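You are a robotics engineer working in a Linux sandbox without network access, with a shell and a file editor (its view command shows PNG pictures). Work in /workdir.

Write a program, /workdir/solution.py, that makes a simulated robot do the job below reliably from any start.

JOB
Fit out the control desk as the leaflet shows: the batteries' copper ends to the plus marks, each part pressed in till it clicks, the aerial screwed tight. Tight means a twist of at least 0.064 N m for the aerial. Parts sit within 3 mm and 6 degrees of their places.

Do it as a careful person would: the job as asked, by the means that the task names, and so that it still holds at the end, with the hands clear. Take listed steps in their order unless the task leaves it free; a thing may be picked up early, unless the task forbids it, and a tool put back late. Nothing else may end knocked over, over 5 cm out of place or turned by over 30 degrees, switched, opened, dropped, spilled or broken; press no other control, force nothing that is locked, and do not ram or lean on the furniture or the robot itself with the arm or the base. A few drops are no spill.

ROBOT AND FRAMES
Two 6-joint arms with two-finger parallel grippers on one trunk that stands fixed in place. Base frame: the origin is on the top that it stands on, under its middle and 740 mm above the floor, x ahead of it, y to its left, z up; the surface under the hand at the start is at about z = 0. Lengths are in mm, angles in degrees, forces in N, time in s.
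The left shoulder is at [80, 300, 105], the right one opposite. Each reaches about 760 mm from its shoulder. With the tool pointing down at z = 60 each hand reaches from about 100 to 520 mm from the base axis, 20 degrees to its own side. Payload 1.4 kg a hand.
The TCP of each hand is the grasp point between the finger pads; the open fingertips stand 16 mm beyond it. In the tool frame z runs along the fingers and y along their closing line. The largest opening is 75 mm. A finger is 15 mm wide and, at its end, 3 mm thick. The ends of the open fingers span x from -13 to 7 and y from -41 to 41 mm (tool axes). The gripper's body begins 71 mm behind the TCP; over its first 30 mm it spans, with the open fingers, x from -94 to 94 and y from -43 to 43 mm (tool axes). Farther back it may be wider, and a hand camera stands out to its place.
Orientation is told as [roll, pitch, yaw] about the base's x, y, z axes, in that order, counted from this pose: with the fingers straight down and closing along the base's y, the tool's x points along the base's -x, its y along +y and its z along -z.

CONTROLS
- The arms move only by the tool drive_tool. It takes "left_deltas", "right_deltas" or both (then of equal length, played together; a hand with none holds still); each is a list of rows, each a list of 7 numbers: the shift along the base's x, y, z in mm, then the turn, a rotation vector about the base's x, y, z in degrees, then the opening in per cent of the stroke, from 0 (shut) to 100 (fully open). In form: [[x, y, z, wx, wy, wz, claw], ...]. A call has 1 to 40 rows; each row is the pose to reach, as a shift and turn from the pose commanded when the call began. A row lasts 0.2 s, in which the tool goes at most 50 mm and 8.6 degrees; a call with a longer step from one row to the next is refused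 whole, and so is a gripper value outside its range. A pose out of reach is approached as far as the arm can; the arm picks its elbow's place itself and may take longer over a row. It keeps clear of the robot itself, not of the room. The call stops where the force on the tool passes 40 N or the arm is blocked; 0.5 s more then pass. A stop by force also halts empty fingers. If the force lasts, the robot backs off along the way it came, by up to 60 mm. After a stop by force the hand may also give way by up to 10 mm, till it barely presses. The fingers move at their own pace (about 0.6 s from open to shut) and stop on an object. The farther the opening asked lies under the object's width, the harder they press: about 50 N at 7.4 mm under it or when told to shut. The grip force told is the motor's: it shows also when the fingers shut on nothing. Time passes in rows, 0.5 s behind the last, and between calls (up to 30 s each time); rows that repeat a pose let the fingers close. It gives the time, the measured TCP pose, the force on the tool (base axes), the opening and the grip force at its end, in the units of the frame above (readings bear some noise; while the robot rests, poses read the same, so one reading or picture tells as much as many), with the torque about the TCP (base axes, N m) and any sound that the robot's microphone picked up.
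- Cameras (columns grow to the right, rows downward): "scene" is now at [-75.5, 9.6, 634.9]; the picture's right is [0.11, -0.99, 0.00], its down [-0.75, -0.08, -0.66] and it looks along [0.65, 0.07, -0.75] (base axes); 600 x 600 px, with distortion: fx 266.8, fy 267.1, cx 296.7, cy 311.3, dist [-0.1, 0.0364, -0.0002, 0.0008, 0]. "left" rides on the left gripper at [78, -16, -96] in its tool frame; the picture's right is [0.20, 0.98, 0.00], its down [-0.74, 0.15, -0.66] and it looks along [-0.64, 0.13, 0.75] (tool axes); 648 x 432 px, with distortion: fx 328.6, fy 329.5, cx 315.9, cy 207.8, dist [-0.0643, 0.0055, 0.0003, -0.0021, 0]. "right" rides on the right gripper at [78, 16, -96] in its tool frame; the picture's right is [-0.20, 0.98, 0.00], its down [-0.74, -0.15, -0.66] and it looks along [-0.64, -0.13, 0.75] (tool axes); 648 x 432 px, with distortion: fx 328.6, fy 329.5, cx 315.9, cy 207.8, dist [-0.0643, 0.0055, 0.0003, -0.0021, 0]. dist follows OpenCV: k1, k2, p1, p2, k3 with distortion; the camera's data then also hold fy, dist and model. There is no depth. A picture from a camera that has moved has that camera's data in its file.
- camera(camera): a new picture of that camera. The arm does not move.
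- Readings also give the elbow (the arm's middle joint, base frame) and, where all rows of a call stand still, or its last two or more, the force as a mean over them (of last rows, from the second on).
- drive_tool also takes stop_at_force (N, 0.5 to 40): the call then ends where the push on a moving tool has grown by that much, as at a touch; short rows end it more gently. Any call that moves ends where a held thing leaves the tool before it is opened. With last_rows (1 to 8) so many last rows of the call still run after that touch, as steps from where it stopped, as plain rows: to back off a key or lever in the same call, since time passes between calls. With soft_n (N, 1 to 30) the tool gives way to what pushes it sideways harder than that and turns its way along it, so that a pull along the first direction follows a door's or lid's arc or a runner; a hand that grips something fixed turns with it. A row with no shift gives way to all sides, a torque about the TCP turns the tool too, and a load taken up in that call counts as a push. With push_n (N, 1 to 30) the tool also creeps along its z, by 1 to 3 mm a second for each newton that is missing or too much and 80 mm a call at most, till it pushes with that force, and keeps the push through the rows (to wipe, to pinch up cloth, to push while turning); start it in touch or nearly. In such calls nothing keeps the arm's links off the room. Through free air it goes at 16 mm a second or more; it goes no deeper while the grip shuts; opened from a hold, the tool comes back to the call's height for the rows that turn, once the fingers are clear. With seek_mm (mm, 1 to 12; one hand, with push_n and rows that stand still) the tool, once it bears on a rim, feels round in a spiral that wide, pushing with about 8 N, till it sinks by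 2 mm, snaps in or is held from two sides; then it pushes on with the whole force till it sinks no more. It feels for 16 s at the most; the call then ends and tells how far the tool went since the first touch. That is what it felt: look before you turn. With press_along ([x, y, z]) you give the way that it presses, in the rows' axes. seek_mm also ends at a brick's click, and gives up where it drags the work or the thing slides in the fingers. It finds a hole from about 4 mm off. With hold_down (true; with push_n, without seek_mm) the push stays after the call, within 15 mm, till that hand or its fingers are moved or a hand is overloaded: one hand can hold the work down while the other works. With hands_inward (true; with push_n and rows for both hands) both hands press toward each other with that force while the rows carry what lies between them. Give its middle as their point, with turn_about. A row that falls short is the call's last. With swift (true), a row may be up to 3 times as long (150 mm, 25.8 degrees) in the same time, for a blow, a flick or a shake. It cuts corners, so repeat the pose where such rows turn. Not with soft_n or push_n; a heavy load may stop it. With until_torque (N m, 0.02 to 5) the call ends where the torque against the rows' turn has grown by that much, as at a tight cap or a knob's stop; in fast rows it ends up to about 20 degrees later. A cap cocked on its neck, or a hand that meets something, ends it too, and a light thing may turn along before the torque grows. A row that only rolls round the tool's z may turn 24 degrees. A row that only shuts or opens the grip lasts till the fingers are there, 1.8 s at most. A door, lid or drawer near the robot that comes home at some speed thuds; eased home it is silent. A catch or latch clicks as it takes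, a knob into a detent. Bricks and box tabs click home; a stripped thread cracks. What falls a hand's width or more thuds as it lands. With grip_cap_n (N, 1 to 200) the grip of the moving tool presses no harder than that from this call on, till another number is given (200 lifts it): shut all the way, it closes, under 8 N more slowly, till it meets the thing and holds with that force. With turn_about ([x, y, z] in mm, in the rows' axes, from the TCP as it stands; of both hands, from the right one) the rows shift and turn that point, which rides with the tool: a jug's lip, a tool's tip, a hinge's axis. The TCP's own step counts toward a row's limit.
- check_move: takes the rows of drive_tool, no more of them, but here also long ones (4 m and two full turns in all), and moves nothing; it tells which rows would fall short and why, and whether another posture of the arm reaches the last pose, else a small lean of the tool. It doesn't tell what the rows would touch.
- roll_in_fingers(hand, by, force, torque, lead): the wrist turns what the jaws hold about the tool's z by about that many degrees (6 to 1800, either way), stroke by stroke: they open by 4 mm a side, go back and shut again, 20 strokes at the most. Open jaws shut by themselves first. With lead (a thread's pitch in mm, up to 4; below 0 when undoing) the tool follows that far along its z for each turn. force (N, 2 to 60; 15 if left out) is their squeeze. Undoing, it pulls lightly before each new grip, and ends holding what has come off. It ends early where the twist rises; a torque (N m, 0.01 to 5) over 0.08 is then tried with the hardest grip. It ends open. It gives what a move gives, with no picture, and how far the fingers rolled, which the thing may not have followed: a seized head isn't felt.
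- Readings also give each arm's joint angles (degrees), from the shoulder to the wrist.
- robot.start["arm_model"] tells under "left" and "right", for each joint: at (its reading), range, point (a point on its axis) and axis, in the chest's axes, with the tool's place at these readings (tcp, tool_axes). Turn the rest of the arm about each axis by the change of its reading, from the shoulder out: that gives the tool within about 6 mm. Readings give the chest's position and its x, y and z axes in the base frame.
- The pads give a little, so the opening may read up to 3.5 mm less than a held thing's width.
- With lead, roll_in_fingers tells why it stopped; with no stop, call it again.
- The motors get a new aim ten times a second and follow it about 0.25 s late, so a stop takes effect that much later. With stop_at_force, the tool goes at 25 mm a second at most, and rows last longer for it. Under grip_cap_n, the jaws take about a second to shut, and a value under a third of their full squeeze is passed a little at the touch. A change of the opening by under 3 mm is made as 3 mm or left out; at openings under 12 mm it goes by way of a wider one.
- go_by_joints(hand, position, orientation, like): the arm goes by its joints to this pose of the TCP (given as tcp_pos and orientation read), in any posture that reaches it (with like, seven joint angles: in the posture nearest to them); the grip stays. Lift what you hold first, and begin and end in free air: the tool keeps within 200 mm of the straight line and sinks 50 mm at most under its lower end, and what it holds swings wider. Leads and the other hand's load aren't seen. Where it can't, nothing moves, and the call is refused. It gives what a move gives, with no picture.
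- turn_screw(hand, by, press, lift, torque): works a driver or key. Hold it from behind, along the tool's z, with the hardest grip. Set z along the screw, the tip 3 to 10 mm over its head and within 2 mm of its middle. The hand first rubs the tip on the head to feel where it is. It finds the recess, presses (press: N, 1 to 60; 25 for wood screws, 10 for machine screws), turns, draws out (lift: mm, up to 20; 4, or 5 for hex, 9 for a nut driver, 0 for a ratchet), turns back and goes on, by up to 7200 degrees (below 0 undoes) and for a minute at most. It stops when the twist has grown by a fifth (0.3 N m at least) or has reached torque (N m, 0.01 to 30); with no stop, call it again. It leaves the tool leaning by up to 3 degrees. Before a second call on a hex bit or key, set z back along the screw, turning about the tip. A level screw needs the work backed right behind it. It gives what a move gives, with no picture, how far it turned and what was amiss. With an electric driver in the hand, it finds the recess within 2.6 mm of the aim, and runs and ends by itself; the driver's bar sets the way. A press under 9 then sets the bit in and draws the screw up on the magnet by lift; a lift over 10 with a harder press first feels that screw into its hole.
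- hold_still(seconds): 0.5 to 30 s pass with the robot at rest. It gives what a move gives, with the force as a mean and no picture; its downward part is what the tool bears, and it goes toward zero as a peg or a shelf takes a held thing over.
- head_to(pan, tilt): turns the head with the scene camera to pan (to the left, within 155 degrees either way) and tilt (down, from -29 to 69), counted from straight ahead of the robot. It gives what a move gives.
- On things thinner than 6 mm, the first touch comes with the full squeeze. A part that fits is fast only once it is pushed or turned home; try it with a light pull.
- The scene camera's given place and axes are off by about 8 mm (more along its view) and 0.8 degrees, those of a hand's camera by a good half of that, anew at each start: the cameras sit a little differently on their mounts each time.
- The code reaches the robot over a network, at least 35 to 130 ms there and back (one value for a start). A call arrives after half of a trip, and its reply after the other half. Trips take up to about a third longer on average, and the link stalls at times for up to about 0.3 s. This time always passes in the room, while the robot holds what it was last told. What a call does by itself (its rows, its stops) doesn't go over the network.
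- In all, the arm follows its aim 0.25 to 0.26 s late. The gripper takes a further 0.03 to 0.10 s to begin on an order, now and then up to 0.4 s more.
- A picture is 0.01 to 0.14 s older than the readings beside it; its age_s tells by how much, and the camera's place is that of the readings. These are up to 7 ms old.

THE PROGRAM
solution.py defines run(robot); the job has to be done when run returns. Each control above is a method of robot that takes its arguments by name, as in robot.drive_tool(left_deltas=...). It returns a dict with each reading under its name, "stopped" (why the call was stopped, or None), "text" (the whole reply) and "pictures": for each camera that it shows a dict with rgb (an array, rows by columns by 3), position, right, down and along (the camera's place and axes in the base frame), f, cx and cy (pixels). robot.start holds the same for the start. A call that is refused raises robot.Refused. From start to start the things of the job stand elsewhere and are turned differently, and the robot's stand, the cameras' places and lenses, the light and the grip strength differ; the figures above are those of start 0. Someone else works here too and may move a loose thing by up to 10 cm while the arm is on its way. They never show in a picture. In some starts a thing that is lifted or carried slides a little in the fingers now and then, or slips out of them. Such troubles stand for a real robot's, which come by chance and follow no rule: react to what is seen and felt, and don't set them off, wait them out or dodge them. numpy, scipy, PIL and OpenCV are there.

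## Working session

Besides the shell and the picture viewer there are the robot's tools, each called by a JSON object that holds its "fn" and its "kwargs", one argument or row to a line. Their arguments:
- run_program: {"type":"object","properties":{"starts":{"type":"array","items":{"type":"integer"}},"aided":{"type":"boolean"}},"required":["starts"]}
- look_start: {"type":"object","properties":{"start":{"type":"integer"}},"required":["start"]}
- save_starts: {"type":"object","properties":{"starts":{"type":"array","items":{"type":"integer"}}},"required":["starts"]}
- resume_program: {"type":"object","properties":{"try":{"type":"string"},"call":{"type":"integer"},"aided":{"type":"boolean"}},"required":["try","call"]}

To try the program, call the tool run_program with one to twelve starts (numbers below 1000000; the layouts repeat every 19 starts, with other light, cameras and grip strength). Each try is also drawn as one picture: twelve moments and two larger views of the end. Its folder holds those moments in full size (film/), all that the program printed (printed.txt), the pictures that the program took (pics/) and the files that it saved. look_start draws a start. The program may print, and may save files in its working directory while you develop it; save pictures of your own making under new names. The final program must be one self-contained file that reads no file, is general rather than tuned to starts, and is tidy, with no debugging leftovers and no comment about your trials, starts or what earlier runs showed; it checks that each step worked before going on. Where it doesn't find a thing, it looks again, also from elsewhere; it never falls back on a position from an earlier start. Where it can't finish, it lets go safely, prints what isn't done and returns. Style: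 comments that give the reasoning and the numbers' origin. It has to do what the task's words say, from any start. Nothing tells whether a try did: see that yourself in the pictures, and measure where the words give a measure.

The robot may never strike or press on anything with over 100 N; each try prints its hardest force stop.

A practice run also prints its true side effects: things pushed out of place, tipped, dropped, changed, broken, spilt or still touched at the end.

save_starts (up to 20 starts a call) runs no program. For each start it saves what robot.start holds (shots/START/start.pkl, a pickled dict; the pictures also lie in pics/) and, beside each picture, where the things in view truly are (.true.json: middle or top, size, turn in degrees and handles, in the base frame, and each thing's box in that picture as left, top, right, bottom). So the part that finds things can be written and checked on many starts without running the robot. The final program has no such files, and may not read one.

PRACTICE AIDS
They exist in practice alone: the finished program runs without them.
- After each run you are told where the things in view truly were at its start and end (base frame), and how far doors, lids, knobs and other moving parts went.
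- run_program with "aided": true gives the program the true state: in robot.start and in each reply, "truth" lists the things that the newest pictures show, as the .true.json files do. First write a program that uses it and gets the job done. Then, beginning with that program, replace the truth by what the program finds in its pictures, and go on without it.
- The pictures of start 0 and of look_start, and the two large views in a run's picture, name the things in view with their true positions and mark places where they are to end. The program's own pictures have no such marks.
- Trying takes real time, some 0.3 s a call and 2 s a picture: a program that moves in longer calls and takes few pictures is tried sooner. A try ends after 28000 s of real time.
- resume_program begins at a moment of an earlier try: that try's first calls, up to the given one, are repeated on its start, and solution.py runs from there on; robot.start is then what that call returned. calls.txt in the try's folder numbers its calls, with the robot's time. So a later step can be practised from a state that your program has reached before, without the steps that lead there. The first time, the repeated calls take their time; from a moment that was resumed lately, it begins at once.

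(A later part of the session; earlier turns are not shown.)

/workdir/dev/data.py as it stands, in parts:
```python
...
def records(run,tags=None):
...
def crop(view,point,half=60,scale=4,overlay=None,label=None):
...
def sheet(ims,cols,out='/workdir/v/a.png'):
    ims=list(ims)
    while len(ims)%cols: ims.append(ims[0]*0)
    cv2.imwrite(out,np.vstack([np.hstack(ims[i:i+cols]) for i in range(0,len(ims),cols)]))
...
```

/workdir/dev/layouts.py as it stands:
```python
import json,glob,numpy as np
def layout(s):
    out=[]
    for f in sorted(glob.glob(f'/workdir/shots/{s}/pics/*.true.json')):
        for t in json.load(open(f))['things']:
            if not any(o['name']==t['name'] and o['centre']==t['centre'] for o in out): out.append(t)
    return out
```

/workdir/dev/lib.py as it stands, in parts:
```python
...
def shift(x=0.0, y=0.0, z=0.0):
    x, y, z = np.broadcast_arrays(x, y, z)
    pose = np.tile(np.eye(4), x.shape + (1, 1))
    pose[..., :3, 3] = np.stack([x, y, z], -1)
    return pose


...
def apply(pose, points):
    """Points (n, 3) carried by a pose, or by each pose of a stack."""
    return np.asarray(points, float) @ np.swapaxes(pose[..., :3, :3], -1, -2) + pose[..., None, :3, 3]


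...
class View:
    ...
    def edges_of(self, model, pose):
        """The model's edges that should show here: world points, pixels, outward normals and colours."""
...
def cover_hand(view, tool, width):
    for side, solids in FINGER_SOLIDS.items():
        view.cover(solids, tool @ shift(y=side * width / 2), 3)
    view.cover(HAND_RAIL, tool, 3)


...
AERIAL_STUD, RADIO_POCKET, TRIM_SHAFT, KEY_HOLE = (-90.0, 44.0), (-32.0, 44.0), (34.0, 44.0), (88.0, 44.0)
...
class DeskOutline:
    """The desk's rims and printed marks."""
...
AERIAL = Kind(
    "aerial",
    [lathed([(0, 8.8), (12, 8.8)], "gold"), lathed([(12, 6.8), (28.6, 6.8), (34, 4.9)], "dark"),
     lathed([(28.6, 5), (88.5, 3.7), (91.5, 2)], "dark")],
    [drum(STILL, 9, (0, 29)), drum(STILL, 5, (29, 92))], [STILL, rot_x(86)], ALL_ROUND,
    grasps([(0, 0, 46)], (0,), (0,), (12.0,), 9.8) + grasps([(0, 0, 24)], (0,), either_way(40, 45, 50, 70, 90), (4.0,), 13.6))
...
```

```bash
cd /workdir && cat dev/t15.py dev/mock.py dev/lg.sh; ls runs
```

```text
from data import *
from layouts import layout
import lib,time
lib.log=lambda *a:None
class Rb: pass
def truth_pose(t,B):
    k=K[t['name']];c=t['centre'];tilt=t.get('tilt',0)
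    if k is BATTERY or tilt<45: rest=k.rests[0]
    else: rest=k.rests[1]
    return come_to_rest(k,shift(c[0],c[1],0)@rot_z(t['yaw']+90*(k is JOYSTICK and tilt>45))@rest,B)
def make(s):
    st=pickle.load(open(f'../shots/{s}/start.pkl','rb'));L=layout(s);N={t['name']:t for t in L}
    b=Bench.__new__(Bench);b.calibration=Calibration();d=N['control desk'];b.calibration.state[18:]=[*d['centre'][:2],d['yaw']]
    b.board=board_of(s);t=N['control desk leaflet'];b.leaflet=shift(*t['centre'][:2],0)@rot_z(t['yaw']+90)@shift(-96.5)
    b.seats=all_seats();b.things=[];b.surveyed=True;b.failures=[]
    for t in L:
        if t['name'] in K:
            f=Fit(truth_pose(t,b.board),1);f.view=Rb();f.view.eye=np.zeros(3);b.things.append(Thing(K[t['name']],f))
            if t['name']=='arming plug' and t['tilt']<45: b.things[-1].pose=shift(*t['centre'][:2],10)
    r=Rb();r.start=st
    return b,[Arm(r,h,b.calibration) for h in SIDE]
if __name__=='__main__':
  for s in map(int,sys.argv[1:]):
    b,arms=make(s);out=[];t0=time.time()
    for seat in b.seats:
        o=seat.kind.name[:3]+':'
        for n in range(4):
            P=b.loose(seat.kind)
            if not P: o+='none';break
            p=best_plan(b,arms,seat)
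            if p is None: o+="FAIL"+str(P[0].place[:2].round());b.things.remove(P[0]);break
            o+=f'{p.arm.hand[0]}{p.hold}/{p.cost:.0f}'
            if p.stopover is None: b.things.remove(p.thing);break
            p.thing.pose=p.stopover;o+='>'
        seat.filled=True;out.append(o)
    print(s,*out,'%.0fs'%(time.time()-t0))
import sys,pickle,runpy,os
sys.path.insert(0,'/workdir/dev')
import numpy as np
from lib import *
from layouts import layout
class M:
    class Refused(Exception): pass
    def __init__(s,n):
        s.start=pickle.load(open(f'/workdir/shots/{n}/start.pkl','rb'));s.start['truth']=layout(n);s.now=dict(s.start,text='');s.now.pop('pictures')
    def drive_tool(s,**k):
        for h in SIDE:
            if h+'_deltas' in k:
                rows=np.array(k[h+'_deltas']);assert len(rows)<=40
                T=shift(*s.now[h+'_tcp_pos']);T[:3,:3]=Rotation.from_euler('xyz',s.now[h+'_orientation'],degrees=True).as_matrix()@TOOL_DOWN[:3,:3]
                P=T
                for r in rows:
                    N=nudged(T,r[:6]);a,b=apart(P,N);assert a<50 and b<8.6,(a,b);P=N
                    assert joint_room(solve(h,N))>-0.5,solve(h,N)
                s.now[h+'_tcp_pos']=list(P[:3,3]);s.now[h+'_orientation']=list(Rotation.from_matrix(P[:3,:3]@TOOL_DOWN[:3,:3]).as_euler('xyz',degrees=True));s.now[h+'_gripper_width']=rows[-1,6]*.75
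                s.now['time']+=0.5+0.2*len(rows)
        return dict(s.now)
    def camera(s,camera): return dict(pictures={camera:dict(s.start['pictures'][camera])},text='',stopped=None)
    def __getattr__(s,n): return lambda **k: dict(s.now)
os.chdir('/tmp'); G=runpy.run_path('/workdir/solution.py');G['Calibration'].learn=lambda *a:0
G['run'](M(int(sys.argv[1])))
#!/bin/bash
# lg.sh RUN [from-regex] : compact log
sed -n "/${2:-PLAN}/,\$p" /workdir/runs/$1/dev.txt | sed 's/ !! stops so far: [0-9]*$//' | grep -v "^  #.* pic \|ease miss\|^   aim\|^   desk" | awk '!/^  #/ || /!!/' | cut -c1-${W:-170} | uniq
002_start1
003_start12
004_start12
005_start12
006_start10
006_start18
006_start25
006_start6
007_start26
007_start6
008_start13
008_start18
008_start6
008_start7
009_start12
009_start6
010_start0
010_start5
011_start2
011_start4
012_start2
012_start4
013_start0
013_start13
013_start4
013_start7
014_start13
014_start2
014_start4
015_start0
015_start11
015_start5
```

```bash
cd /workdir && dev/lg.sh 015_start5; dev/lg.sh 015_start0; dev/lg.sh 015_start11 | head -70
```

```text
PLAN aerial [294.7 218.5  54.9] left 0 51.5 False
   hover aerial [291.  220.8  54.9] moved [4.3 5.5] cost 0.77 score 0.97 rise 1.29
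   load [ 0.5 -0.3 -1.6 -0.4 -5.4  0.1] support 0.53 w 8.6
angles [320. 312. 304. 296. 288. 280. 272. 264. 256. 248. 240. 232. 224. 216. 208. 200. 192. 184. 176. 168. 160. 152.]
   load [0. 0. 0. 0. 0. 0.] support 0.65 w 8.6
   load [0. 0. 0. 0. 0. 0.] support 0.63 w 8.6
   load [0. 0. 0. 0. 0. 0.] support 0.66 w 8.6
   touch [-1.2 -1.3 10.1 -0.6  0.1  0.2] of 8 chance 0.05
   load [0. 0. 0. 0. 0. 0.] support 0.65 w 8.6
   load [0. 0. 0. 0. 0. 0.] support 0.75 w 8.6
   touch [ 0.4  0.5 13.9  0.2 -0.4 -0. ] of 8 chance 0.0
   load [0. 0. 0. 0. 0. 0.] support 0.68 w 8.6
   load [0. 0. 0. 0. 0. 0.] support 0.72 w 8.6
   touch [ 0.6 -0.2 14.  -0.3 -0.4 -0.1] of 8 chance 0.0
   load [0. 0. 0. 0. 0. 0.] support 0.61 w 8.6
   touch [-0.9 -1.  10.   0.2 -0.6  0.2] of 8 chance 1.0
STROKE 0 159.51 159.51 M [ 30.  90. -10.] F [0.9 0.  4.5] lag [-0.2  0.2  0.7 -1.  -0.5  0.2] []
   seated [ 0.3  0.4  6.2  3.7 -3.  -0.3] 0.73 0.7
STROKE 1 159.31 318.82 M [-50. -40.  40.] F [ 0.5 -2.9  3.3] lag [-0.4 -0.1  0.3 -0.7 -0.4  0.3] []
STROKE 2 159.31 478.13 M [-100.    0.   10.] F [ 0.2 -0.5  2.5] lag [-0.2 -0.1  0.5 -0.7 -0.5  0.4] []
   seated [ 0.   0.3  5.   2.7 -2.1 -0.1] 0.7 0.69
STROKE 3 159.4 637.53 M [-90.  40.  50.] F [ 0.5 -0.4  1.4] lag [-0.2 -0.2  0.8 -1.1 -0.3  0.3] []
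STROKE 4 159.2 796.74 M [-120.   30.   20.] F [ 0.3 -0.2  1.3] lag [-0.1  0.2  0.4 -0.7 -0.4  0.6] []
   seated [-0.6 -0.5  6.2  1.3 -0.9 -0.5] 0.79 0.69
STROKE 5 159.51 956.24 M [ 10. 120.  20.] F [ 0.9 -1.9  4.1] lag [-0.1  0.   0.4 -0.6 -0.4  0.3] []
STROKE 6 159.4 1115.64 M [-120.   20.   20.] F [-0.1  0.5  1.1] lag [-0.1  0.1  0.4 -0.5 -0.3  0.4] []
   seated [-0.4 -0.4  4.8  1.1 -0.7 -0.3] 0.83 0.63
  #110 drive l 22r [  -7.7   -6.8   -4.6    2.    -5.4 -159.9    0. ] until_torque=0.08 t 259.5 [152.5  37.2 109.5] [  0.1   3.5 -81.6] [ 2.8 -4.5 -0.1] 8.5 !! stopped in
STOP stopped in row 16 (left hand): the torque grew by the amount asked; the commanded pose is now the measured one
STROKE 7 120.78 1236.42 M [  0. 100. -70.] F [ 2.8 -4.5 -0.1] lag [0. 0. 0. 0. 0. 0.] []
  #114 drive l 22r [  -7.7   -6.8   -4.6    2.    -5.4 -159.9    0. ] until_torque=0.08 t 267.5 [156.   39.4 108.9] [-2.5  5.2 30.9] [ 1.2 -2.2  0.7] 8.7 !! stopped in ro
STOP stopped in row 3 (left hand): the torque grew by the amount asked; the commanded pose is now the measured one
STROKE 8 8.13 1244.55 M [160.  50. -70.] F [ 1.2 -2.2  0.7] lag [0. 0. 0. 0. 0. 0.] []
   seated [-0.7 -0.5  5.2  1.3 -1.   0.2] 0.84 0.69
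STROKE 9 159.0 1403.55 M [-20. -40.  90.] F [0.6 0.6 2.3] lag [-0.5 -0.1  0.4 -0.9 -0.2  0.4] []
STROKE 10 159.11 1562.66 M [ 80. -10.  40.] F [-0.8 -1.7  3.1] lag [-0.4  0.2  0.4 -0.9 -0.5  0.4] []
   seated [-0.7 -0.6  5.1  1.2 -0.8  0.3] 0.85 0.66
STROKE 11 158.8 1721.46 M [-30.  10.  70.] F [ 0.8 -0.1  1.8] lag [-0.6  0.1  0.3 -0.8 -0.3  0.5] []
  #132 drive l 22r [  -7.7   -6.8   -4.6    2.    -5.4 -159.9    0. ] until_torque=0.08 t 321.8 [158.3  41.3 109.2] [-2.6  5.3 35.7] [ 1.7 -3.2  0.8] 8.6 !! stopped in ro
STOP stopped in row 2 (left hand): the torque grew by the amount asked; the commanded pose is now the measured one
STROKE 12 3.32 1724.78 M [ 90. -40. -70.] F [ 1.7 -3.2  0.8] lag [0. 0. 0. 0. 0. 0.] []
   seated [-0.6 -0.5  4.5  1.  -0.7 -0.2] 0.82 0.63
  #137 drive l 22r [  -7.7   -6.8   -4.6    2.    -5.4 -159.9    0. ] until_torque=0.08 t 326.5 [156.4  40.3 108.9] [-3.   5.2 36. ] [ 1.1 -2.   1.3] 8.6 !! stopped in ro
STOP stopped in row 2 (left hand): the torque grew by the amount asked; the commanded pose is now the measured one
STROKE 13 2.98 1727.76 M [270. -40. -90.] F [ 1.1 -2.   1.3] lag [0. 0. 0. 0. 0. 0.] []
PLAN aerial [340.6 321.5  54.8] left 0 7.18 False
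  #20 drive l 9r [  70.1  -84.4 -306.   -15.7   54.8  -17.5   23.7] t 81.8 [355.3 328.  118.1] [-0.3 -5.7  7.1] [0.6 0.  1.4] 17.6 !! stops so far: 1, the hardest at 40 N
SETBACK stopped in row 9 (left hand): the force on the tool passed its limit at 40 N (the readings are from after the stop); the commanded pose is now the measured one
PLAN aerial [340.6 321.5  54.8] left 0 7.27 False
  #21 drive l 4r [ -2.   -8.5 -13.6   0.6   2.4 -15.8  23.7] t 83.7 [353.9 322.  105.9] [ 0.3 -3.5 -8.6] [ 3.4 -0.2  1.3] 17.6 !! stops so far: 1, the hardest at 40 N
   hover aerial [337.3 319.2  54.8] moved [4.  2.1] cost 0.42 score 0.92 rise 2.07
  #23 drive l 1r [-2.9 -2.6  2.   0.3  0.6 -1.9 23.7] t 84.8 [351.9 318.9 104.7] [  0.3  -3.  -10.4] [0.9 0.7 0.7] 17.6 !! stops so far: 1, the hardest at 40 N
  #24 drive l 2r [ -0.    0.  -21.    0.   -0.    0.   23.7] t 85.8 [350.3 317.3  85.4] [  0.3  -3.  -10.5] [-0.2  0.   2.2] 17.6 !! stops so far: 1, the hardest at 40 N
  #25 drive l 2r [ 0.  -0.1 -8.   0.1  0.1 -0.1 23.7] t 86.8 [349.5 317.6  76.9] [  0.5  -2.3 -10.8] [-2.7  0.6 -0.9] 17.6 !! stops so far: 1, the hardest at 40 N
  #26 drive l 2r [ 0.6 -0.4 -7.7 -0.1 -0.3  0.1 23.7] t 87.8 [350.9 316.7  69.2] [  0.5  -3.  -10.8] [1.  0.2 2.3] 17.6 !! stops so far: 1, the hardest at 40 N
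  #27 drive l 2r [-0.3  0.2 -7.9  0.   0.3  0.  23.7] t 88.9 [350.  316.9  61.1] [  0.4  -2.5 -10.7] [-3.8 -0.7 -1.2] 17.6 !! stops so far: 1, the hardest at 40 N
  #28 drive l 1r [0. 0. 0. 0. 0. 0. 0.] t 89.9 [350.4 317.1  61.2] [  0.4  -2.7 -10.7] [-0.2  0.9 -0.2] 8.6 !! stops so far: 1, the hardest at 40 N
  #29 drive l 5r [-0.6  0.3 34.4 -0.  -0.1  0.   0. ] t 91.5 [351.3 317.6  91.9] [  0.4  -2.4 -10.6] [-0.6 -0.3 -1.7] 8.6 !! stops so far: 1, the hardest at 40 N
   load [-0.6 -0.5  0.7 -0.5 -3.5 -0.1] support 0.47 w 8.6
angles [312. 304. 296. 288. 280. 272. 264. 256. 248. 240. 232. 224. 216. 208. 200. 192. 184. 176. 168. 160. 152. 144. 136. 128. 120. 112. 104.  96.  88.  80.]
  #31 drive l 8r [  39.5 -168.8   40.9   -5.7    3.6   60.4    0. ] t 94.8 [392.  149.3 137.5] [-4.1  1.9 49.7] [-0.1  1.7  0.1] 8.6 !! stops so far: 1, the hardest at 40
   load [0. 0. 0. 0. 0. 0.] support 0.78 w 8.6
  #33 drive l 2r [-1.8 -1.9 -9.4  0.   0.7 -0.1  0. ] t 96.7 [389.  148.4 127.7] [-2.9  2.5 49.8] [-0.7  1.5 -0.5] 8.6 !! stops so far: 1, the hardest at 40 N
  #34 drive l 2r [-1.  -2.6 -9.2 -0.2  0.2 -0.2  0. ] t 97.7 [387.3 145.8 119.5] [-2.8  2.9 49.8] [ 0.1 -0.5 -0.9] 8.6 !! stops so far: 1, the hardest at 40 N
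   load [0. 0. 0. 0. 0. 0.] support 0.7 w 8.6
  #36 drive l 1r [ 0.3  0.  -3.  -0.  -0.1 -0.1  0. ] t 99.4 [388.3 144.4 117. ] [-2.9  2.8 49.5] [ 2.1 -0.6  1.2] 8.6 !! stops so far: 1, the hardest at 40 N
  #37 drive l 1r [-0.1  1.  -3.4 -0.  -0.   0.1  0. ] t 100.2 [387.8 144.8 112.8] [-2.8  2.9 49.6] [0.6 0.7 0.3] 8.6 !! stops so far: 1, the hardest at 40 N
  #38 drive l 1r [ 0.5  0.8 -2.6 -0.  -0.2 -0.   0. ] t 101.0 [388.1 145.4 111.4] [-3.4  2.7 49.7] [ 2.2 -0.1  2.8] 8.6 !! stops so far: 1, the hardest at 40 N
  #39 drive l 1r [ 0.  0. -3.  0.  0.  0.  0.] t 101.8 [387.9 145.6 107. ] [-3.5  2.8 49.6] [ 0.7 -2.   0.2] 8.6 !! stops so far: 1, the hardest at 40 N
  #40 drive l 1r [ 0.  0. -3.  0.  0.  0.  0.] t 102.6 [388.  145.2 106.8] [-3.6  2.7 49.6] [ 1.6 -0.3  6. ] 8.6 !! stops so far: 1, the hardest at 40 N
  #41 drive l 4r [-1.8  5.1 -6.3  1.9  0.9 -0.   0. ] t 104.0 [387.6 146.2 106.2] [-3.3  2.6 49.6] [0.3 0.2 4.9] 8.6 !! stops so far: 1, the hardest at 40 N
   load [-2.2  0.1 -1.1  0.1 -4.7  0. ] support 0.55 w 8.6
   touch [ 0.2 -1.   6.5  3.2 -3.6 -0.4] of 8 chance 0.48
  #43 drive l 4r [ 1.8 -5.1  9.  -1.9 -0.9  0.   0. ] t 106.5 [387.7 145.4 106.8] [-3.3  2.8 49.6] [-0.8  0.5  2.7] 8.6 !! stops so far: 1, the hardest at 40 N
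  #44 drive l 3r [ 0.2 -0.2  8.1 -0.  -0.1  0.1  0. ] t 107.7 [386.8 145.4 107.4] [-2.8  3.  49.6] [-2.9  0.  -2.7] 8.6 !! stops so far: 1, the hardest at 40 N
  #45 drive l 1r [ 1.8  3.   3.5 -1.5  1.5  0.1  0. ] t 108.5 [391.2 148.1 117.2] [-3.8  4.4 49.5] [-1.8 -0.1  0.5] 8.6 !! stops so far: 1, the hardest at 40 N
  #46 drive l 1r [ 0.   3.2 -0.9 -1.4  2.4  0.2  0. ] t 109.3 [390.4 151.5 116.2] [-2.4  7.  50. ] [ 0.9  0.5 -0.6] 8.6 !! stops so far: 1, the hardest at 40 N
   load [0. 0. 0. 0. 0. 0.] support 0.68 w 8.6
  #48 drive l 1r [-0.4 -0.1 -2.9 -0.1  0.1 -0.   0. ] t 111.0 [390.3 151.3 113.9] [-2.3  7.  50. ] [0.1 0.  0.9] 8.6 !! stops so far: 1, the hardest at 40 N
  #49 drive l 1r [-0.6  0.  -3.3 -0.2  0.1 -0.   0. ] t 111.8 [389.2 151.5 111.1] [-2.1  7.5 50.1] [ 1.4 -0.8  1.7] 8.6 !! stops so far: 1, the hardest at 40 N
  #50 drive l 1r [-0.1 -0.2 -3.3 -0.1 -0.2 -0.1  0. ] t 112.6 [389.4 151.3 110.8] [-2.4  7.5 50.1] [1.1 0.5 4.4] 8.6 !! stops so far: 1, the hardest at 40 N
  #51 drive l 1r [ 0.  0. -3.  0.  0.  0.  0.] t 113.4 [389.  151.5 110.6] [-2.7  7.5 50.1] [1.9 0.3 6.1] 8.6 !! stops so far: 1, the hardest at 40 N
  #52 drive l 4r [ 0.2  5.4 -3.8  2.1  0.4 -0.1  0. ] t 114.8 [388.8 152.5 110.3] [-2.7  7.3 49.9] [ 0.9 -0.2  5.5] 8.6 !! stops so far: 1, the hardest at 40 N
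   load [0. 0. 0. 0. 0. 0.] support 0.77 w 8.6
   touch [-1.6  1.6 11.5 -0.1 -0.1  0.1] of 8 chance 0.0
  #54 drive l 4r [-0.2 -5.4  9.7 -2.1 -0.4  0.1  0. ] t 116.9 [388.5 151.3 111.3] [-2.7  7.6 50. ] [0.9 0.8 1.6] 8.6 !! stops so far: 1, the hardest at 40 N
  #55 drive l 2r [ 0.  -0.1  7.   0.  -0.2  0.1  0. ] t 117.9 [387.9 150.7 114.6] [-2.7  7.6 49.9] [-2.9  0.  -3.2] 8.6 !! stops so far: 1, the hardest at 40 N
  #56 drive l 1r [ 1.3  0.3  0.2  0.2 -0.  -0.   0. ] t 118.8 [390.2 151.1 116.2] [-3.1  7.4 49.9] [-1.6  1.5 -0.8] 8.6 !! stops so far: 1, the hardest at 40 N
  #57 drive l 1r [ 0.6  0.2 -0.8  0.4  0.2 -0.1  0. ] t 119.6 [391.  151.  115.8] [-2.8  7.3 49.9] [-1.4 -0.6 -1.5] 8.6 !! stops so far: 1, the hardest at 40 N
   load [0. 0. 0. 0. 0. 0.] support 0.67 w 8.6
  #59 drive l 1r [-0.6 -0.4 -2.7  0.1  0.1 -0.1  0. ] t 121.2 [389.9 151.2 113.8] [-2.4  7.4 50. ] [1.  0.2 0.1] 8.6 !! stops so far: 1, the hardest at 40 N
  #60 drive l 1r [-0.2 -0.8 -3.2 -0.  -0.1 -0.1  0. ] t 122.0 [389.2 151.1 111.6] [-2.2  7.4 50. ] [1.1 0.1 0.4] 8.6 !! stops so far: 1, the hardest at 40 N
  #61 drive l 1r [-0.1 -1.1 -3.5 -0.1 -0.1 -0.2  0. ] t 122.8 [389.3 150.5 110.8] [-2.3  7.5 49.7] [1.4 0.6 2.6] 8.6 !! stops so far: 1, the hardest at 40 N
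  #62 drive l 1r [ 0.  0. -3.  0.  0.  0.  0.] t 123.5 [389.4 150.6 110.8] [-2.4  7.4 49.7] [2.7 0.1 6.8] 8.6 !! stops so far: 1, the hardest at 40 N
  #63 drive l 4r [ 0.2  5.3 -3.5  2.   0.4 -0.1  0. ] t 125.0 [389.6 151.4 110.3] [-2.1  7.  49.8] [ 1.7 -0.1  4.9] 8.6 !! stops so far: 1, the hardest at 40 N
   load [0. 0. 0. 0. 0. 0.] support 0.68 w 8.6
   touch [-0.8  2.2 11.4  0.5  0.1 -0. ] of 8 chance 0.0
  #65 drive l 4r [-0.2 -5.3  9.4 -2.  -0.4  0.1  0. ] t 127.2 [388.5 150.6 111.1] [-2.4  7.1 49.7] [-0.8  0.2  0. ] 8.6 !! stops so far: 1, the hardest at 40 N
  #66 drive l 2r [-1.   1.2  6.8  0.1 -0.2  0.1  0. ] t 128.3 [389.7 150.9 115.2] [-2.5  7.  49.7] [ 3.1 -0.7  0.3] 8.6 !! stops so far: 1, the hardest at 40 N
  #67 drive l 1r [ 0.  -1.1  2.  -0.1  0.1  0.   0. ] t 129.1 [389.3 150.8 116.4] [-2.4  7.1 49.7] [-1.5  0.5 -0.6] 8.6 !! stops so far: 1, the hardest at 40 N
  #68 drive l 1r [ 0.3 -1.8  2.6 -0.2  0.   0.1  0. ] t 129.9 [389.7 149.2 119.6] [-2.6  7.  49.7] [-0.9  1.3 -1.5] 8.6 !! stops so far: 1, the hardest at 40 N
   load [0. 0. 0. 0. 0. 0.] support 0.71 w 8.6
  #70 drive l 1r [-0.5 -0.5 -2.5 -0.1  0.1 -0.   0. ] t 131.3 [390.2 148.8 119.1] [-2.6  7.1 49.7] [ 0.6 -0.4  0.8] 8.6 !! stops so far: 1, the hardest at 40 N
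  #71 drive l 1r [-1.2 -0.5 -3.8 -0.   0.2 -0.   0. ] t 132.2 [388.5 149.3 114.2] [-2.2  7.5 49.9] [ 0.3 -1.4  1.7] 8.6 !! stops so far: 1, the hardest at 40 N
  #72 drive l 1r [-0.3 -1.2 -2.1 -0.  -0.1 -0.1  0. ] t 133.1 [387.6 147.2 112.5] [-2.2  7.5 49.8] [ 0.5 -0.1  0.3] 8.6 !! stops so far: 1, the hardest at 40 N
  #73 drive l 1r [ 0.  0. -3.  0.  0.  0.  0.] t 133.8 [388.4 148.1 111.4] [-2.4  7.4 49.9] [ 6.8 -1.2  3.6] 8.6 !! stops so far: 1, the hardest at 40 N
  #74 drive l 4r [ 0.2  5.4 -8.9  2.1  0.4 -0.1  0. ] t 135.3 [388.2 147.6 110.8] [-2.2  7.2 49.9] [ 3.9 -0.1  6. ] 8.6 !! stops so far: 1, the hardest at 40 N
   load [0. 0. 0. 0. 0. 0.] support 0.61 w 8.6
   touch [-2.1 -1.1 11.7  0.3  0.2  0.1] of 8 chance 0.0
  #76 drive l 4r [-0.2 -5.4  9.4 -2.1 -0.4  0.1  0. ] t 137.4 [387.5 147.4 111.5] [-2.5  7.3 49.8] [ 1.  -0.1  2.3] 8.6 !! stops so far: 1, the hardest at 40 N
  #77 drive l 2r [ 0.6  1.9  6.7  0.2 -0.2  0.1  0. ] t 138.4 [388.  147.2 115.1] [-2.6  7.2 49.7] [ 1.   0.2 -0.4] 8.6 !! stops so far: 1, the hardest at 40 N
  #78 drive l 1r [ 0.9  0.5  2.2 -0.   0.  -0.   0. ] t 139.3 [389.  148.6 117.6] [-2.7  7.2 49.9] [-6.4  0.8 -3. ] 8.6 !! stops so far: 1, the hardest at 40 N
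  #79 drive l 1r [ 0.8 -0.2  2.   0.   0.1 -0.2  0. ] t 140.1 [389.8 147.6 120.6] [-2.9  7.1 49.8] [-1.9  1.  -1.6] 8.6 !! stops so far: 1, the hardest at 40 N
   load [0. 0. 0. 0. 0. 0.] support 0.72 w 8.6
  #81 drive l 1r [-0.3  0.4 -2.7  0.   0.2 -0.   0. ] t 141.6 [390.5 148.1 118.8] [-2.8  7.2 49.9] [ 2.8 -1.   1.4] 8.6 !! stops so far: 1, the hardest at 40 N
  #82 drive l 1r [-1.1  0.3 -3.4  0.   0.2 -0.1  0. ] t 142.4 [387.2 148.6 115.1] [-2.1  7.5 49.9] [-0.5 -0.5 -0.8] 8.6 !! stops so far: 1, the hardest at 40 N
  #83 drive l 1r [ 1.   0.2 -2.7 -0.1 -0.2  0.   0. ] t 143.2 [388.5 148.4 113.9] [-2.3  7.4 49.9] [0.2 0.5 0.7] 8.6 !! stops so far: 1, the hardest at 40 N
  #84 drive l 1r [ 0.  0. -3.  0.  0.  0.  0.] t 144.0 [388.2 148.6 111.3] [-2.2  7.5 49.9] [0.  0.1 2.4] 8.6 !! stops so far: 1, the hardest at 40 N
  #85 drive l 1r [ 0.  0. -3.  0.  0.  0.  0.] t 144.8 [388.6 148.6 111.2] [-2.3  7.4 49.9] [ 2.8 -1.   4.2] 8.6 !! stops so far: 1, the hardest at 40 N
  #86 drive l 4r [ 0.3  5.3 -5.8  2.   0.4 -0.1  0. ] t 146.2 [388.4 149.1 110.4] [-2.2  7.2 49.7] [ 1.2 -0.3  4.1] 8.6 !! stops so far: 1, the hardest at 40 N
   load [0. 0. 0. 0. 0. 0.] support 0.64 w 8.6
   touch [-2.3 -1.  11.7  0.3  0.2 -0.2] of 8 chance 0.0
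  #88 drive l 4r [-0.3 -5.3  9.2 -2.  -0.4  0.1  0. ] t 148.2 [387.7 148.5 111.2] [-2.3  7.5 49.5] [-0.7  0.3 -0.2] 8.6 !! stops so far: 1, the hardest at 40 N
  #89 drive l 2r [-1.1 -0.   6.8  0.  -0.  -0.1  0. ] t 149.2 [387.9 148.3 115.1] [-2.4  7.5 49.4] [-0.7 -0.1 -0.6] 8.6 !! stops so far: 1, the hardest at 40 N
  #90 drive l 1r [ 1.2  0.7  2.1  0.  -0.1  0.2  0. ] t 150.1 [389.1 148.7 117.1] [-2.6  7.4 49.8] [-0.7  0.5 -0.7] 8.6 !! stops so far: 1, the hardest at 40 N
  #91 drive l 1r [ 1.2  0.9  2.1  0.1 -0.1  0.1  0. ] t 150.9 [389.9 148.9 119.6] [-2.7  7.4 49.8] [-1.9 -0.5 -1.4] 8.6 !! stops so far: 1, the hardest at 40 N
   load [0. 0. 0. 0. 0. 0.] support 0.69 w 8.6
  #93 drive l 1r [-0.2  0.2 -2.4  0.1  0.1  0.1  0. ] t 152.5 [390.3 148.8 119.6] [-2.8  7.3 49.8] [-0.7 -0.5 -0.1] 8.6 !! stops so far: 1, the hardest at 40 N
  #94 drive l 1r [-0.7  0.5 -4.1  0.1  0.2  0.1  0. ] t 153.3 [388.5 150.3 114.4] [-2.   7.4 49.9] [-1.2 -0.3 -0.9] 8.6 !! stops so far: 1, the hardest at 40 N
  #95 drive l 1r [ 0.5 -0.4 -2.1 -0.2 -0.2  0.1  0. ] t 154.2 [389.6 149.1 113.2] [-2.4  7.3 49.9] [ 4.8 -1.   1.8] 8.6 !! stops so far: 1, the hardest at 40 N
< truncated lines 131-155 >
....6 144.8 103.2] [   3.7    7.4 -109. ] [ 1.2 -1.1  1.1] 9.9 !! stops s
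STROKE 3 159.51 638.0 M [-30.  50.  30.] F [ 1.2 -1.1  1.1] lag [-0.  -0.1  0.   0.2  0.   0.2] []
  #117 drive l 1r [ 0.   0.   0.   0.   0.   0.  25.3] grip_cap_n=15 t 215.9 [385.5 144.9 103.2] [   3.7    7.5 -108.9] [ 1.5 -0.5 -0.3] 18.9 !! stops so far: 1, the hard
  #118 drive l 22r [  4.1   2.9   2.1  -7.6   4.4 159.7  25.3] t 220.9 [387.5 147.6 101.7] [-2.   7.6 49.5] [ 1.7 -0.6  0.4] 18.9 !! stops so far: 1, the hardest at 40 N
  #119 drive l 1r [0. 0. 0. 0. 0. 0. 0.] t 222.3 [388.  147.4 102. ] [-2.2  7.7 49.8] [ 1.  -0.1 -0.7] 10.2 !! stops so far: 1, the hardest at 40 N
  #120 drive l 22r [  -4.1   -2.9   -2.1    7.6   -4.4 -159.7    0. ] until_torque=0.08 t 228.2 [385.8 145.7 102.8] [   3.6    7.5 -109. ] [ 1.2 -1.7  2.5] 9.9 !! stops s
STROKE 4 159.51 797.51 M [-40.  60.  30.] F [ 1.2 -1.7  2.5] lag [-0.1 -0.2 -0.   0.2 -0.   0.1] []
  #121 drive l 1r [ 0.   0.   0.   0.   0.   0.  25.3] grip_cap_n=15 t 229.2 [385.7 145.8 102.8] [   3.5    7.6 -108.9] [0.8 0.  0.4] 18.9 !! stops so far: 1, the hardest
  #122 drive l 22r [  4.1   2.9   2.1  -7.6   4.4 159.7  25.3] t 234.2 [387.8 147.6 103.1] [-2.2  7.6 49.5] [ 0.8 -1.2  0.1] 18.9 !! stops so far: 1, the hardest at 40 N
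   seated [ 0.  -0.2  4.6  1.3 -0.6  0.3] 0.82 0.64
  #124 drive l 1r [0. 0. 0. 0. 0. 0. 0.] t 235.8 [388.9 147.8 103.3] [-2.5  7.6 49.9] [ 4.5 -2.1  1.9] 9.3 !! stops so far: 1, the hardest at 40 N
  #125 drive l 22r [  -4.1   -2.9   -2.1    7.6   -4.4 -159.7    0. ] until_torque=0.08 t 241.6 [385.8 144.9 103.3] [   3.5    7.5 -109. ] [ 1.2 -1.1  2. ] 9.3 !! stops s
STROKE 5 159.5 957.01 M [30. 70.  0.] F [ 1.2 -1.1  2. ] lag [-0.1 -0.4  0.3 -0.1 -0.   0.2] []
  #126 drive l 1r [ 0.   0.   0.   0.   0.   0.  25.3] grip_cap_n=15 t 242.6 [385.7 144.9 103.3] [   3.5    7.5 -109. ] [ 1.3 -1.2  0.2] 19.2 !! stops so far: 1, the hard
  #127 drive l 22r [  4.1   2.9   2.1  -7.6   4.4 159.7  25.3] t 247.6 [388.7 147.3 103.2] [-2.3  7.4 49.8] [ 6.6 -1.4  1.8] 19.2 !! stops so far: 1, the hardest at 40 N
  #128 drive l 1r [0. 0. 0. 0. 0. 0. 0.] t 249.0 [387.8 147.7 103.6] [-2.4  7.4 49.9] [-1.7 -1.   0.5] 9.0 !! stops so far: 1, the hardest at 40 N
  #129 drive l 22r [  -4.1   -2.9   -2.1    7.6   -4.4 -159.7    0. ] until_torque=0.08 t 254.3 [384.5 146.7 102.4] [  2.2   6.1 -71.7] [-1.5  1.7  0.6] 9.0 !! stops so f
STOP stopped in row 16 (left hand): the torque grew by the amount asked; the commanded pose is now the measured one
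STROKE 6 122.09 1079.1 M [-20.  40. -90.] F [-1.5  1.7  0.6] lag [0. 0. 0. 0. 0. 0.] []
  #130 drive l 1r [ 0.   0.   0.   0.   0.   0.  25.3] grip_cap_n=15 t 255.3 [385.1 146.2 103.3] [  2.3   6.  -71.8] [-1.4  0.8 -0.6] 18.9 !! stops so far: 1, the hardest
  #131 drive l 17r [  4.4   1.4   3.7  -5.5   2.8 122.1  25.3] t 259.3 [389.  147.  104.4] [-2.1  7.4 50. ] [2.7 0.1 0.1] 18.9 !! stops so far: 1, the hardest at 40 N
   seated [-0.1 -0.1  3.2  0.6 -0.   0.3] 0.78 0.65
  #133 drive l 1r [0. 0. 0. 0. 0. 0. 0.] t 260.9 [388.  147.4 104.3] [-1.9  7.6 50.3] [1.1 0.2 0.4] 9.0 !! stops so far: 1, the hardest at 40 N
  #134 drive l 22r [  -4.1   -2.9   -2.1    7.6   -4.4 -159.7    0. ] until_torque=0.08 t 262.4 [387.5 146.9 103.4] [-1.9  7.  31.7] [ 1.9 -0.6  1.4] 8.6 !! stops so far:
STOP stopped in row 3 (left hand): the torque grew by the amount asked; the commanded pose is now the measured one
STROKE 7 18.3 1097.4 M [ 10.  40. -50.] F [ 1.9 -0.6  1.4] lag [0. 0. 0. 0. 0. 0.] []
  #135 drive l 1r [ 0.   0.   0.   0.   0.   0.  25.3] grip_cap_n=15 t 263.2 [386.8 146.7 102.5] [-1.7  7.1 32. ] [-1.  -0.1  0. ] 18.6 !! stops so far: 1, the hardest at
  #136 drive l 4r [ 1.4  1.2  2.7 -0.9 -0.1 18.3 25.3] t 264.7 [387.5 148.1 103.9] [-2.1  7.3 50. ] [ 5.6 -1.5  2.3] 18.6 !! stops so far: 1, the hardest at 40 N
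  #137 drive l 1r [0. 0. 0. 0. 0. 0. 0.] t 266.1 [387.8 147.6 103.6] [-2.3  7.5 50.3] [-1.8  0.3 -0.3] 9.0 !! stops so far: 1, the hardest at 40 N
  #138 drive l 22r [  -4.1   -2.9   -2.1    7.6   -4.4 -159.7    0. ] until_torque=0.08 t 267.1 [388.1 146.7 103.8] [-2.9  7.3 45.8] [ 5.5 -0.7  1.9] 8.6 !! stops so far:
STOP stopped in row 3 (left hand): the torque grew by the amount asked; the commanded pose is now the measured one
STROKE 8 4.07 1101.47 M [ -10.  100. -110.] F [ 5.5 -0.7  1.9] lag [0. 0. 0. 0. 0. 0.] []
  #139 drive l 1r [ 0.   0.   0.   0.   0.   0.  25.3] grip_cap_n=15 t 268.1 [386.9 146.8 102.8] [-2.8  7.4 45.9] [1.1 0.3 0.6] 18.6 !! stops so far: 1, the hardest at 40
  #140 drive l 2r [ 0.8  1.4  2.3 -0.   0.3  4.1 25.3] t 269.2 [386.5 147.7 102.7] [-1.7  7.8 50. ] [-3.2  0.6 -2.6] 18.6 !! stops so far: 1, the hardest at 40 N
   seated [ 0.1 -0.3  4.1  1.4 -0.7  0.3] 0.81 0.65
  #142 drive l 1r [0. 0. 0. 0. 0. 0. 0.] t 270.8 [387.4 147.  103.1] [-2.   7.7 50.2] [-0.5 -0.1 -0.4] 9.3 !! stops so far: 1, the hardest at 40 N
  #143 drive l 22r [  -4.1   -2.9   -2.1    7.6   -4.4 -159.7    0. ] until_torque=0.08 t 280.2 [384.7 143.5 104.5] [   4.3    7.2 -108.5] [ 1.8 -0.7  2.2] 9.0 !! stops s
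STROKE 9 159.03 1260.51 M [-10. 230.  40.] F [ 1.8 -0.7  2.2] lag [ 0.2  0.3 -0.3  0.6  0.   0.8] []
  #144 drive l 1r [ 0.   0.   0.   0.   0.   0.  25.3] grip_cap_n=15 t 281.2 [383.7 144.4 103.4] [   4.2    7.5 -108.7] [ 1.9 -1.3  0.6] 18.9 !! stops so far: 1, the hard
  #145 drive l 22r [  4.1   2.9   2.1  -7.6   4.4 159.7  25.3] t 286.2 [386.2 148.  103.1] [-1.4  7.5 49.9] [1.2 0.2 0.3] 18.9 !! stops so far: 1, the hardest at 40 N
  #146 drive l 1r [0. 0. 0. 0. 0. 0. 0.] t 287.6 [387.3 147.5 103.4] [-2.1  7.8 50.3] [-0.5  0.2 -0.2] 9.0 !! stops so far: 1, the hardest at 40 N
  #147 drive l 22r [  -4.1   -2.9   -2.1    7.6   -4.4 -159.7    0. ] until_torque=0.08 t 295.8 [385.2 144.7 104.5] [   4.3    7.4 -108.4] [ 2.1 -0.2  1.6] 9.0 !! stops s
STROKE 10 158.95 1419.45 M [-50. 110.  40.] F [ 2.1 -0.2  1.6] lag [ 0.1  0.3 -0.3  0.6 -0.2  0.8] []
  #148 drive l 1r [ 0.   0.   0.   0.   0.   0.  25.3] grip_cap_n=15 t 296.8 [384.8 143.9 104.8] [   4.4    7.7 -108.6] [ 1.2 -0.9  0.8] 19.2 !! stops so far: 1, the hard
  #149 drive l 21r [  4.1   2.9   2.1  -7.6   4.4 159.7  25.3] t 301.6 [386.6 148.6 103.2] [-1.6  7.6 50.1] [ 4.  -0.7  1.7] 19.2 !! stops so far: 1, the hardest at 40 N
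   seated [-0.1 -0.1  3.9  1.3 -0.6  0.2] 0.82 0.73
  #151 drive l 1r [0. 0. 0. 0. 0. 0. 0.] t 303.4 [388.2 148.  103.5] [-1.9  7.6 50.2] [ 1.  -0.4 -0.7] 9.0 !! stops so far: 1, the hardest at 40 N
  #152 drive l 22r [  -4.1   -2.9   -2.1    7.6   -4.4 -159.7    0. ] until_torque=0.08 t 311.3 [383.1 138.9 104.3] [   4.4    6.  -108.7] [ 1.6 -1.7  2.6] 9.0 !! stops s
STROKE 11 159.15 1578.6 M [-70. 200.  60.] F [ 1.6 -1.7  2.6] lag [ 0.4  0.5 -0.2  0.9  1.1  0.9] []
  #153 drive l 1r [ 0.   0.   0.   0.   0.   0.  25.3] grip_cap_n=15 t 312.3 [382.9 140.5 103.8] [   4.3    6.6 -108.7] [ 2.  -0.8  0.6] 18.9 !! stops so far: 1, the hard
  #154 drive l 22r [  4.1   2.9   2.1  -7.6   4.4 159.7  25.3] t 317.3 [386.1 147.8 102.9] [-1.3  7.7 50. ] [ 0.7 -0.8 -0.4] 18.9 !! stops so far: 1, the hardest at 40 N
  #155 drive l 1r [0. 0. 0. 0. 0. 0. 0.] t 318.7 [387.1 147.3 103.1] [-2.   7.7 50.1] [-1.  -0.5 -0.1] 9.3 !! stops so far: 1, the hardest at 40 N
  #156 drive l 22r [  -4.1   -2.9   -2.1    7.6   -4.4 -159.7    0. ] until_torque=0.08 t 321.4 [387.6 146.7 101.9] [-1.4  5.7  9.7] [ 2.5 -1.2  2.9] 8.6 !! stops so far:
STOP stopped in row 7 (left hand): the torque grew by the amount asked; the commanded pose is now the measured one
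STROKE 12 40.34 1618.95 M [-10.  10. -80.] F [ 2.5 -1.2  2.9] lag [0. 0. 0. 0. 0. 0.] []
  #157 drive l 1r [ 0.   0.   0.   0.   0.   0.  25.3] grip_cap_n=15 t 322.4 [386.5 148.  100.7] [-1.2  6.  10.1] [ 3.8 -1.3  1. ] 18.6 !! stops so far: 1, the hardest at
  #158 drive l 7r [ 1.3  1.4  4.2 -2.1  0.9 40.3 25.3] t 324.4 [386.6 148.  103.1] [-1.8  7.8 50.4] [ 2.  -0.1  0.3] 18.6 !! stops so far: 1, the hardest at 40 N
   seated [ 0.  -0.1  4.2  1.5 -0.6  0.3] 0.75 0.67
  #160 drive l 1r [0. 0. 0. 0. 0. 0. 0.] t 326.0 [387.3 146.9 103.2] [-2.4  7.7 50.4] [1.5 0.8 0.2] 9.0 !! stops so far: 1, the hardest at 40 N
  #161 drive l 22r [  -4.1   -2.9   -2.1    7.6   -4.4 -159.7    0. ] until_torque=0.08 t 327.0 [387.5 146.5 103.2] [-2.9  7.3 44.7] [ 4.6 -0.8  1.4] 9.0 !! stops so far:
STOP stopped in row 3 (left hand): the torque grew by the amount asked; the commanded pose is now the measured one
STROKE 13 5.17 1624.12 M [  10.   30. -130.] F [ 4.6 -0.8  1.4] lag [0. 0. 0. 0. 0. 0.] []
  #162 drive l 1r [ 0.   0.   0.   0.   0.   0.  25.3] grip_cap_n=15 t 328.0 [386.9 146.7 103.1] [-2.7  7.5 44.7] [0.7 0.7 0.7] 18.9 !! stops so far: 1, the hardest at 40
  #163 drive l 2r [ 1.4  1.6  2.9 -0.   0.3  5.2 25.3] t 329.0 [387.2 147.  102.1] [-1.8  7.9 49.7] [1.3 0.4 0.4] 18.9 !! stops so far: 1, the hardest at 40 N
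  #164 drive l 1r [0. 0. 0. 0. 0. 0. 0.] t 330.4 [387.4 147.2 103.5] [-2.3  7.8 50.2] [ 3.5 -0.6  0.8] 9.3 !! stops so far: 1, the hardest at 40 N
  #165 drive l 1r [ 0.   0.   0.   0.   0.   0.  25.3] grip_cap_n=200 t 331.4 [387.  147.2 103.5] [-2.2  7.9 50.2] [-0.8  0.3 -0.9] 19.2 !! stops so far: 1, the hardest a
  #166 drive l 6r [-2.6 -0.7 67.3  0.   0.6  0.2 25.3] t 333.0 [391.  145.8 156.5] [-3.4  7.3 50.1] [-2.2 -0.2 -1.3] 19.2 !! left hand out of reach, approached as far as 
PLAN aerial [366.4 415.   54.8] left 0 10.73 False
    doubt battery [316.1 344.2  15.9] 0.31 0.63
    found battery [266.2 387.   13.9] up [ 0. -0.  1.] 0.88 ['battery']
   hover aerial [361.1 419.3  54.9] moved [6.9 1.5] cost 2.76 score 0.97 rise 2.26
   load [-0.6 -0.2  1.8 -0.6 -2.2 -0.1] support 0.67 w 8.6
angles [264. 256. 248. 240. 232. 224. 216. 208. 200. 192. 184. 176. 168. 160. 152. 144. 136. 128. 120. 112. 104.  96.  88.  80.  72.  64.  56.  48.  40.  32.  24.]
   load [0. 0. 0. 0. 0. 0.] support 0.8 w 8.6
   load [0. 0. 0. 0. 0. 0.] support 0.72 w 8.6
   load [ -3.4   0.2  -1.1   0.1 -10.    0. ] support 0.61 w 8.6
   touch [ 0.4 -0.2  6.7  2.4 -9.4  0.5] of 8 chance 0.52
   load [-0.4 -0.   0.1 -0.  -0.5 -0. ] support 0.75 w 8.6
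   load [ 1.3 -0.1  0.8 -0.1  6.6 -0. ] support 0.79 w 8.6
   touch [-1.   1.5 10.9 -1.7  6.3  0. ] of 8 chance 0.0
   load [0. 0. 0. 0. 0. 0.] support 0.71 w 8.6
   load [-2.9 -0.  -0.3 -0.  -6.1 -0. ] support 0.7 w 8.6
   touch [-0.1 -0.   6.   2.2 -6.   0.2] of 8 chance 0.5
   load [-0.8 -0.  -0.1 -0.  -1.2 -0. ] support 0.71 w 8.6
   load [ 0.8 -0.1  0.9 -0.   1.1 -0. ] support 0.7 w 8.6
   touch [ 0.   0.2  6.3 -0.8  1.3  0.3] of 8 chance 0.0
   load [-0.1  0.1 -0.8  0.   0.   0. ] support 0.7 w 8.6
   load [ 0.1 -0.1  0.8 -0.  -0.  -0. ] support 0.69 w 8.6
   touch [ 0.   0.2  5.8 -0.2 -0.2  0.2] of 8 chance 0.0
   load [0. 0. 0. 0. 0. 0.] support 0.69 w 8.6
   load [0. 0. 0. 0. 0. 0.] support 0.73 w 8.6
   touch [ 1.3  1.6  9.5 -0.1 -0.2 -0.1] of 8 chance 0.0
   load [-0.1  0.1 -0.8  0.   0.   0. ] support 0.74 w 8.6
   load [ 0.1 -0.1  0.8 -0.  -0.  -0. ] support 0.66 w 8.6
   touch [ 2.2  0.5  9.5 -0.1 -0.3  0.2] of 8 chance 0.0
SETBACK not in
   load [0. 0. 0. 0. 0. 0.] support 0.72 w 8.6
   down [-1.2 -1.6  2.3 -0.2 -0.1  0.3]
    found aerial [382.7 214.   58.5] up [-0.  0.  1.] 0.75 ['aerial']
PLAN aerial [382.7 214.   54.8] left 0 11.32 False
   hover aerial [383.7 213.7  54.9] moved [1.  0.5] cost 2.47 score 0.75 rise 1.66
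   load [-0.1  0.1  3.5 -0.2 -2.  -0.1] support 0.71 w 8.4
angles [256. 248. 240. 232. 224. 216. 208. 200. 192. 184. 176. 168. 160. 152. 144. 136. 128. 120. 112. 104.  96.  88.  80.  72.  64.  56.  48.  40.  32.  24.  16.]
   load [0. 0. 0. 0. 0. 0.] support 0.81 w 8.5
   load [0. 0. 0. 0. 0. 0.] support 0.74 w 8.5
   load [-2.5 -0.   0.4 -0.  -3.9 -0. ] support 0.77 w 8.5
   touch [ 0.8  0.5  2.4  1.1 -3.3  0.1] of 8 chance 0.99
STROKE 0 159.15 159.15 M [ 10. -40.  60.] F [-1.5 -1.3  3.2] lag [ 0.  -0.1  0.8 -0.5  0.2  0.7] []
   seated [-0.2  0.1  4.2  0.6 -1.  -0. ] 0.77 0.74
STROKE 1 159.14 318.29 M [ 30. -60.  10.] F [ 1.  -0.5  2.5] lag [-0.1 -0.2  0.8 -0.5  0.4  0.6] []
STROKE 2 159.18 477.46 M [-40. 110.  70.] F [-0.5 -1.5  3.8] lag [ 0.2  0.1  0.6 -0.3  0.2  0.9] []
   seated [-0.1  0.2  3.8  0.3 -0.5  0. ] 0.77 0.74
STROKE 3 159.35 636.81 M [-10.  60.  20.] F [ 0.1 -0.2  2.8] lag [ 0.1 -0.1  0.8 -0.5  0.3  0.5] []
STROKE 4 159.15 795.96 M [ -60. -100.   20.] F [-0.7 -0.3  2. ] lag [-0.  -0.2  0.8 -0.4  0.4  0.6] []
   seated [-0.4  0.   3.1  0.2 -0.4 -0.2] 0.81 0.74
STROKE 5 159.46 955.42 M [40. 30. 30.] F [ 0.6 -1.8  2.2] lag [ 0.   0.1  0.5 -0.2  0.2  0.4] []
  #175 drive l 22r [   3.     8.9    0.5    0.4    7.4 -159.8    0. ] until_torque=0.08 t 315.3 [181.2 134.  108.2] [  0.5   5.4 -99.4] [ 0.3  0.2 -1.6] 8.6 !! stopped in
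STOP stopped in row 17 (left hand): the torque grew by the amount asked; the commanded pose is now the measured one
STROKE 6 125.69 1081.12 M [110. 140. -80.] F [ 0.3  0.2 -1.6] lag [0. 0. 0. 0. 0. 0.] []
   seated [-0.3  0.1  2.3  0.3 -0.5 -0.1] 0.81 0.73
  #180 drive l 22r [   3.     8.9    0.5    0.4    7.4 -159.8    0. ] until_torque=0.08 t 323.1 [180.7 126.9 104.6] [ 2.9  1.7 21.6] [0.4 0.3 1. ] 8.6 !! stopped in row 3
STOP stopped in row 3 (left hand): the torque grew by the amount asked; the commanded pose is now the measured one
STROKE 7 4.91 1086.02 M [-30.  60. -90.] F [0.4 0.3 1. ] lag [0. 0. 0. 0. 0. 0.] []
  #184 drive l 22r [   3.     8.9    0.5    0.4    7.4 -159.8    0. ] until_torque=0.08 t 327.5 [180.5 127.  104.9] [ 2.7  2.  22.1] [ 1.9 -0.5  1.5] 8.6 !! stopped in ro
STOP stopped in row 3 (left hand): the torque grew by the amount asked; the commanded pose is now the measured one
STROKE 8 4.4 1090.42 M [ -20.   40. -100.] F [ 1.9 -0.5  1.5] lag [0. 0. 0. 0. 0. 0.] []
   seated [-0.2  0.2  2.2  0.1 -0.4 -0.1] 0.83 0.74
  #189 drive l 22r [   3.     8.9    0.5    0.4    7.4 -159.8    0. ] until_torque=0.08 t 332.3 [179.9 127.  104.7] [ 2.6  2.2 19.1] [ 1.5 -1.5  1. ] 8.6 !! stopped in ro
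STOP stopped in row 3 (left hand): the torque grew by the amount asked; the commanded pose is now the measured one
STROKE 9 7.4 1097.82 M [  20.   30. -110.] F [ 1.5 -1.5  1. ] lag [0. 0. 0. 0. 0. 0.] []
  #193 drive l 22r [   3.     8.9    0.5    0.4    7.4 -159.8    0. ] until_torque=0.08 t 337.1 [180.2 127.2 104.9] [ 2.6  2.1 15.8] [ 2.7 -1.   0.2] 8.5 !! stopped in ro
STOP stopped in row 3 (left hand): the torque grew by the amount asked; the commanded pose is now the measured one
STROKE 10 10.7 1108.51 M [  0.  10. -80.] F [ 2.7 -1.   0.2] lag [0. 0. 0. 0. 0. 0.] []
   seated [-0.4 -0.   2.1  0.1 -0.3 -0.1] 0.78 0.74
  #198 drive l 22r [   3.     8.9    0.5    0.4    7.4 -159.8    0. ] until_torque=0.08 t 342.1 [179.9 126.9 104.2] [ 2.9  2.2 17.8] [ 2.3 -0.9  1.1] 8.5 !! stopped in ro
STOP stopped in row 3 (left hand): the torque grew by the amount asked; the commanded pose is now the measured one
STROKE 11 8.71 1117.22 M [-90.  50. -90.] F [ 2.3 -0.9  1.1] lag [0. 0. 0. 0. 0. 0.] []
```

```bash
cd /workdir && sed -i 's/ !! stops so far: \[0-9\]\*\$/ !! stops so far: [0-9]*\\(, the hardest at [0-9]* N\\)\\?$/' dev/lg.sh && cat dev/lg.sh && cd dev && cat > t28.py <<'E'
from data import *
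ims=[]
for run,tag,idx in (('015_start5','seated',(0,-1)),('015_start5','lineup',(4,-1)),('015_start11','seated',(-1,)),('015_start11','lineup',(2,6,-1))):
    R=[k for t,k in records(run,[tag])]
    for i in idx:
        k=R[i];v=k['view'];cover_hand(v,k['tool'],k['width']);seat=k['desk']@shift(*AERIAL_STUD,3)
        ov=[(v.edges_of(AERIAL.shape,k['pose'])[1],(0,255,0)),(v.edges_of(DeskOutline(),k['desk'])[1],(255,0,255))]
        if tag=='seated': ov.append((v.edges_of(AERIAL.shape,seat)[1],(0,0,255)))
        ims.append(crop(v,apply(seat,[(0,0,18)])[0],66,3,ov,f'{run[4:]} {tag} {v.n}'))
sheet(ims,4)
E
python3 t28.py
```

```text
#!/bin/bash
# lg.sh RUN [from-regex] : compact log
sed -n "/${2:-PLAN}/,\$p" /workdir/runs/$1/dev.txt | sed 's/ !! stops so far: [0-9]*\(, the hardest at [0-9]* N\)\?$//' | grep -v "^  #.* pic \|ease miss\|^   aim\|^   desk" | awk '!/^  #/ || /!!/' | cut -c1-${W:-170} | uniq
```

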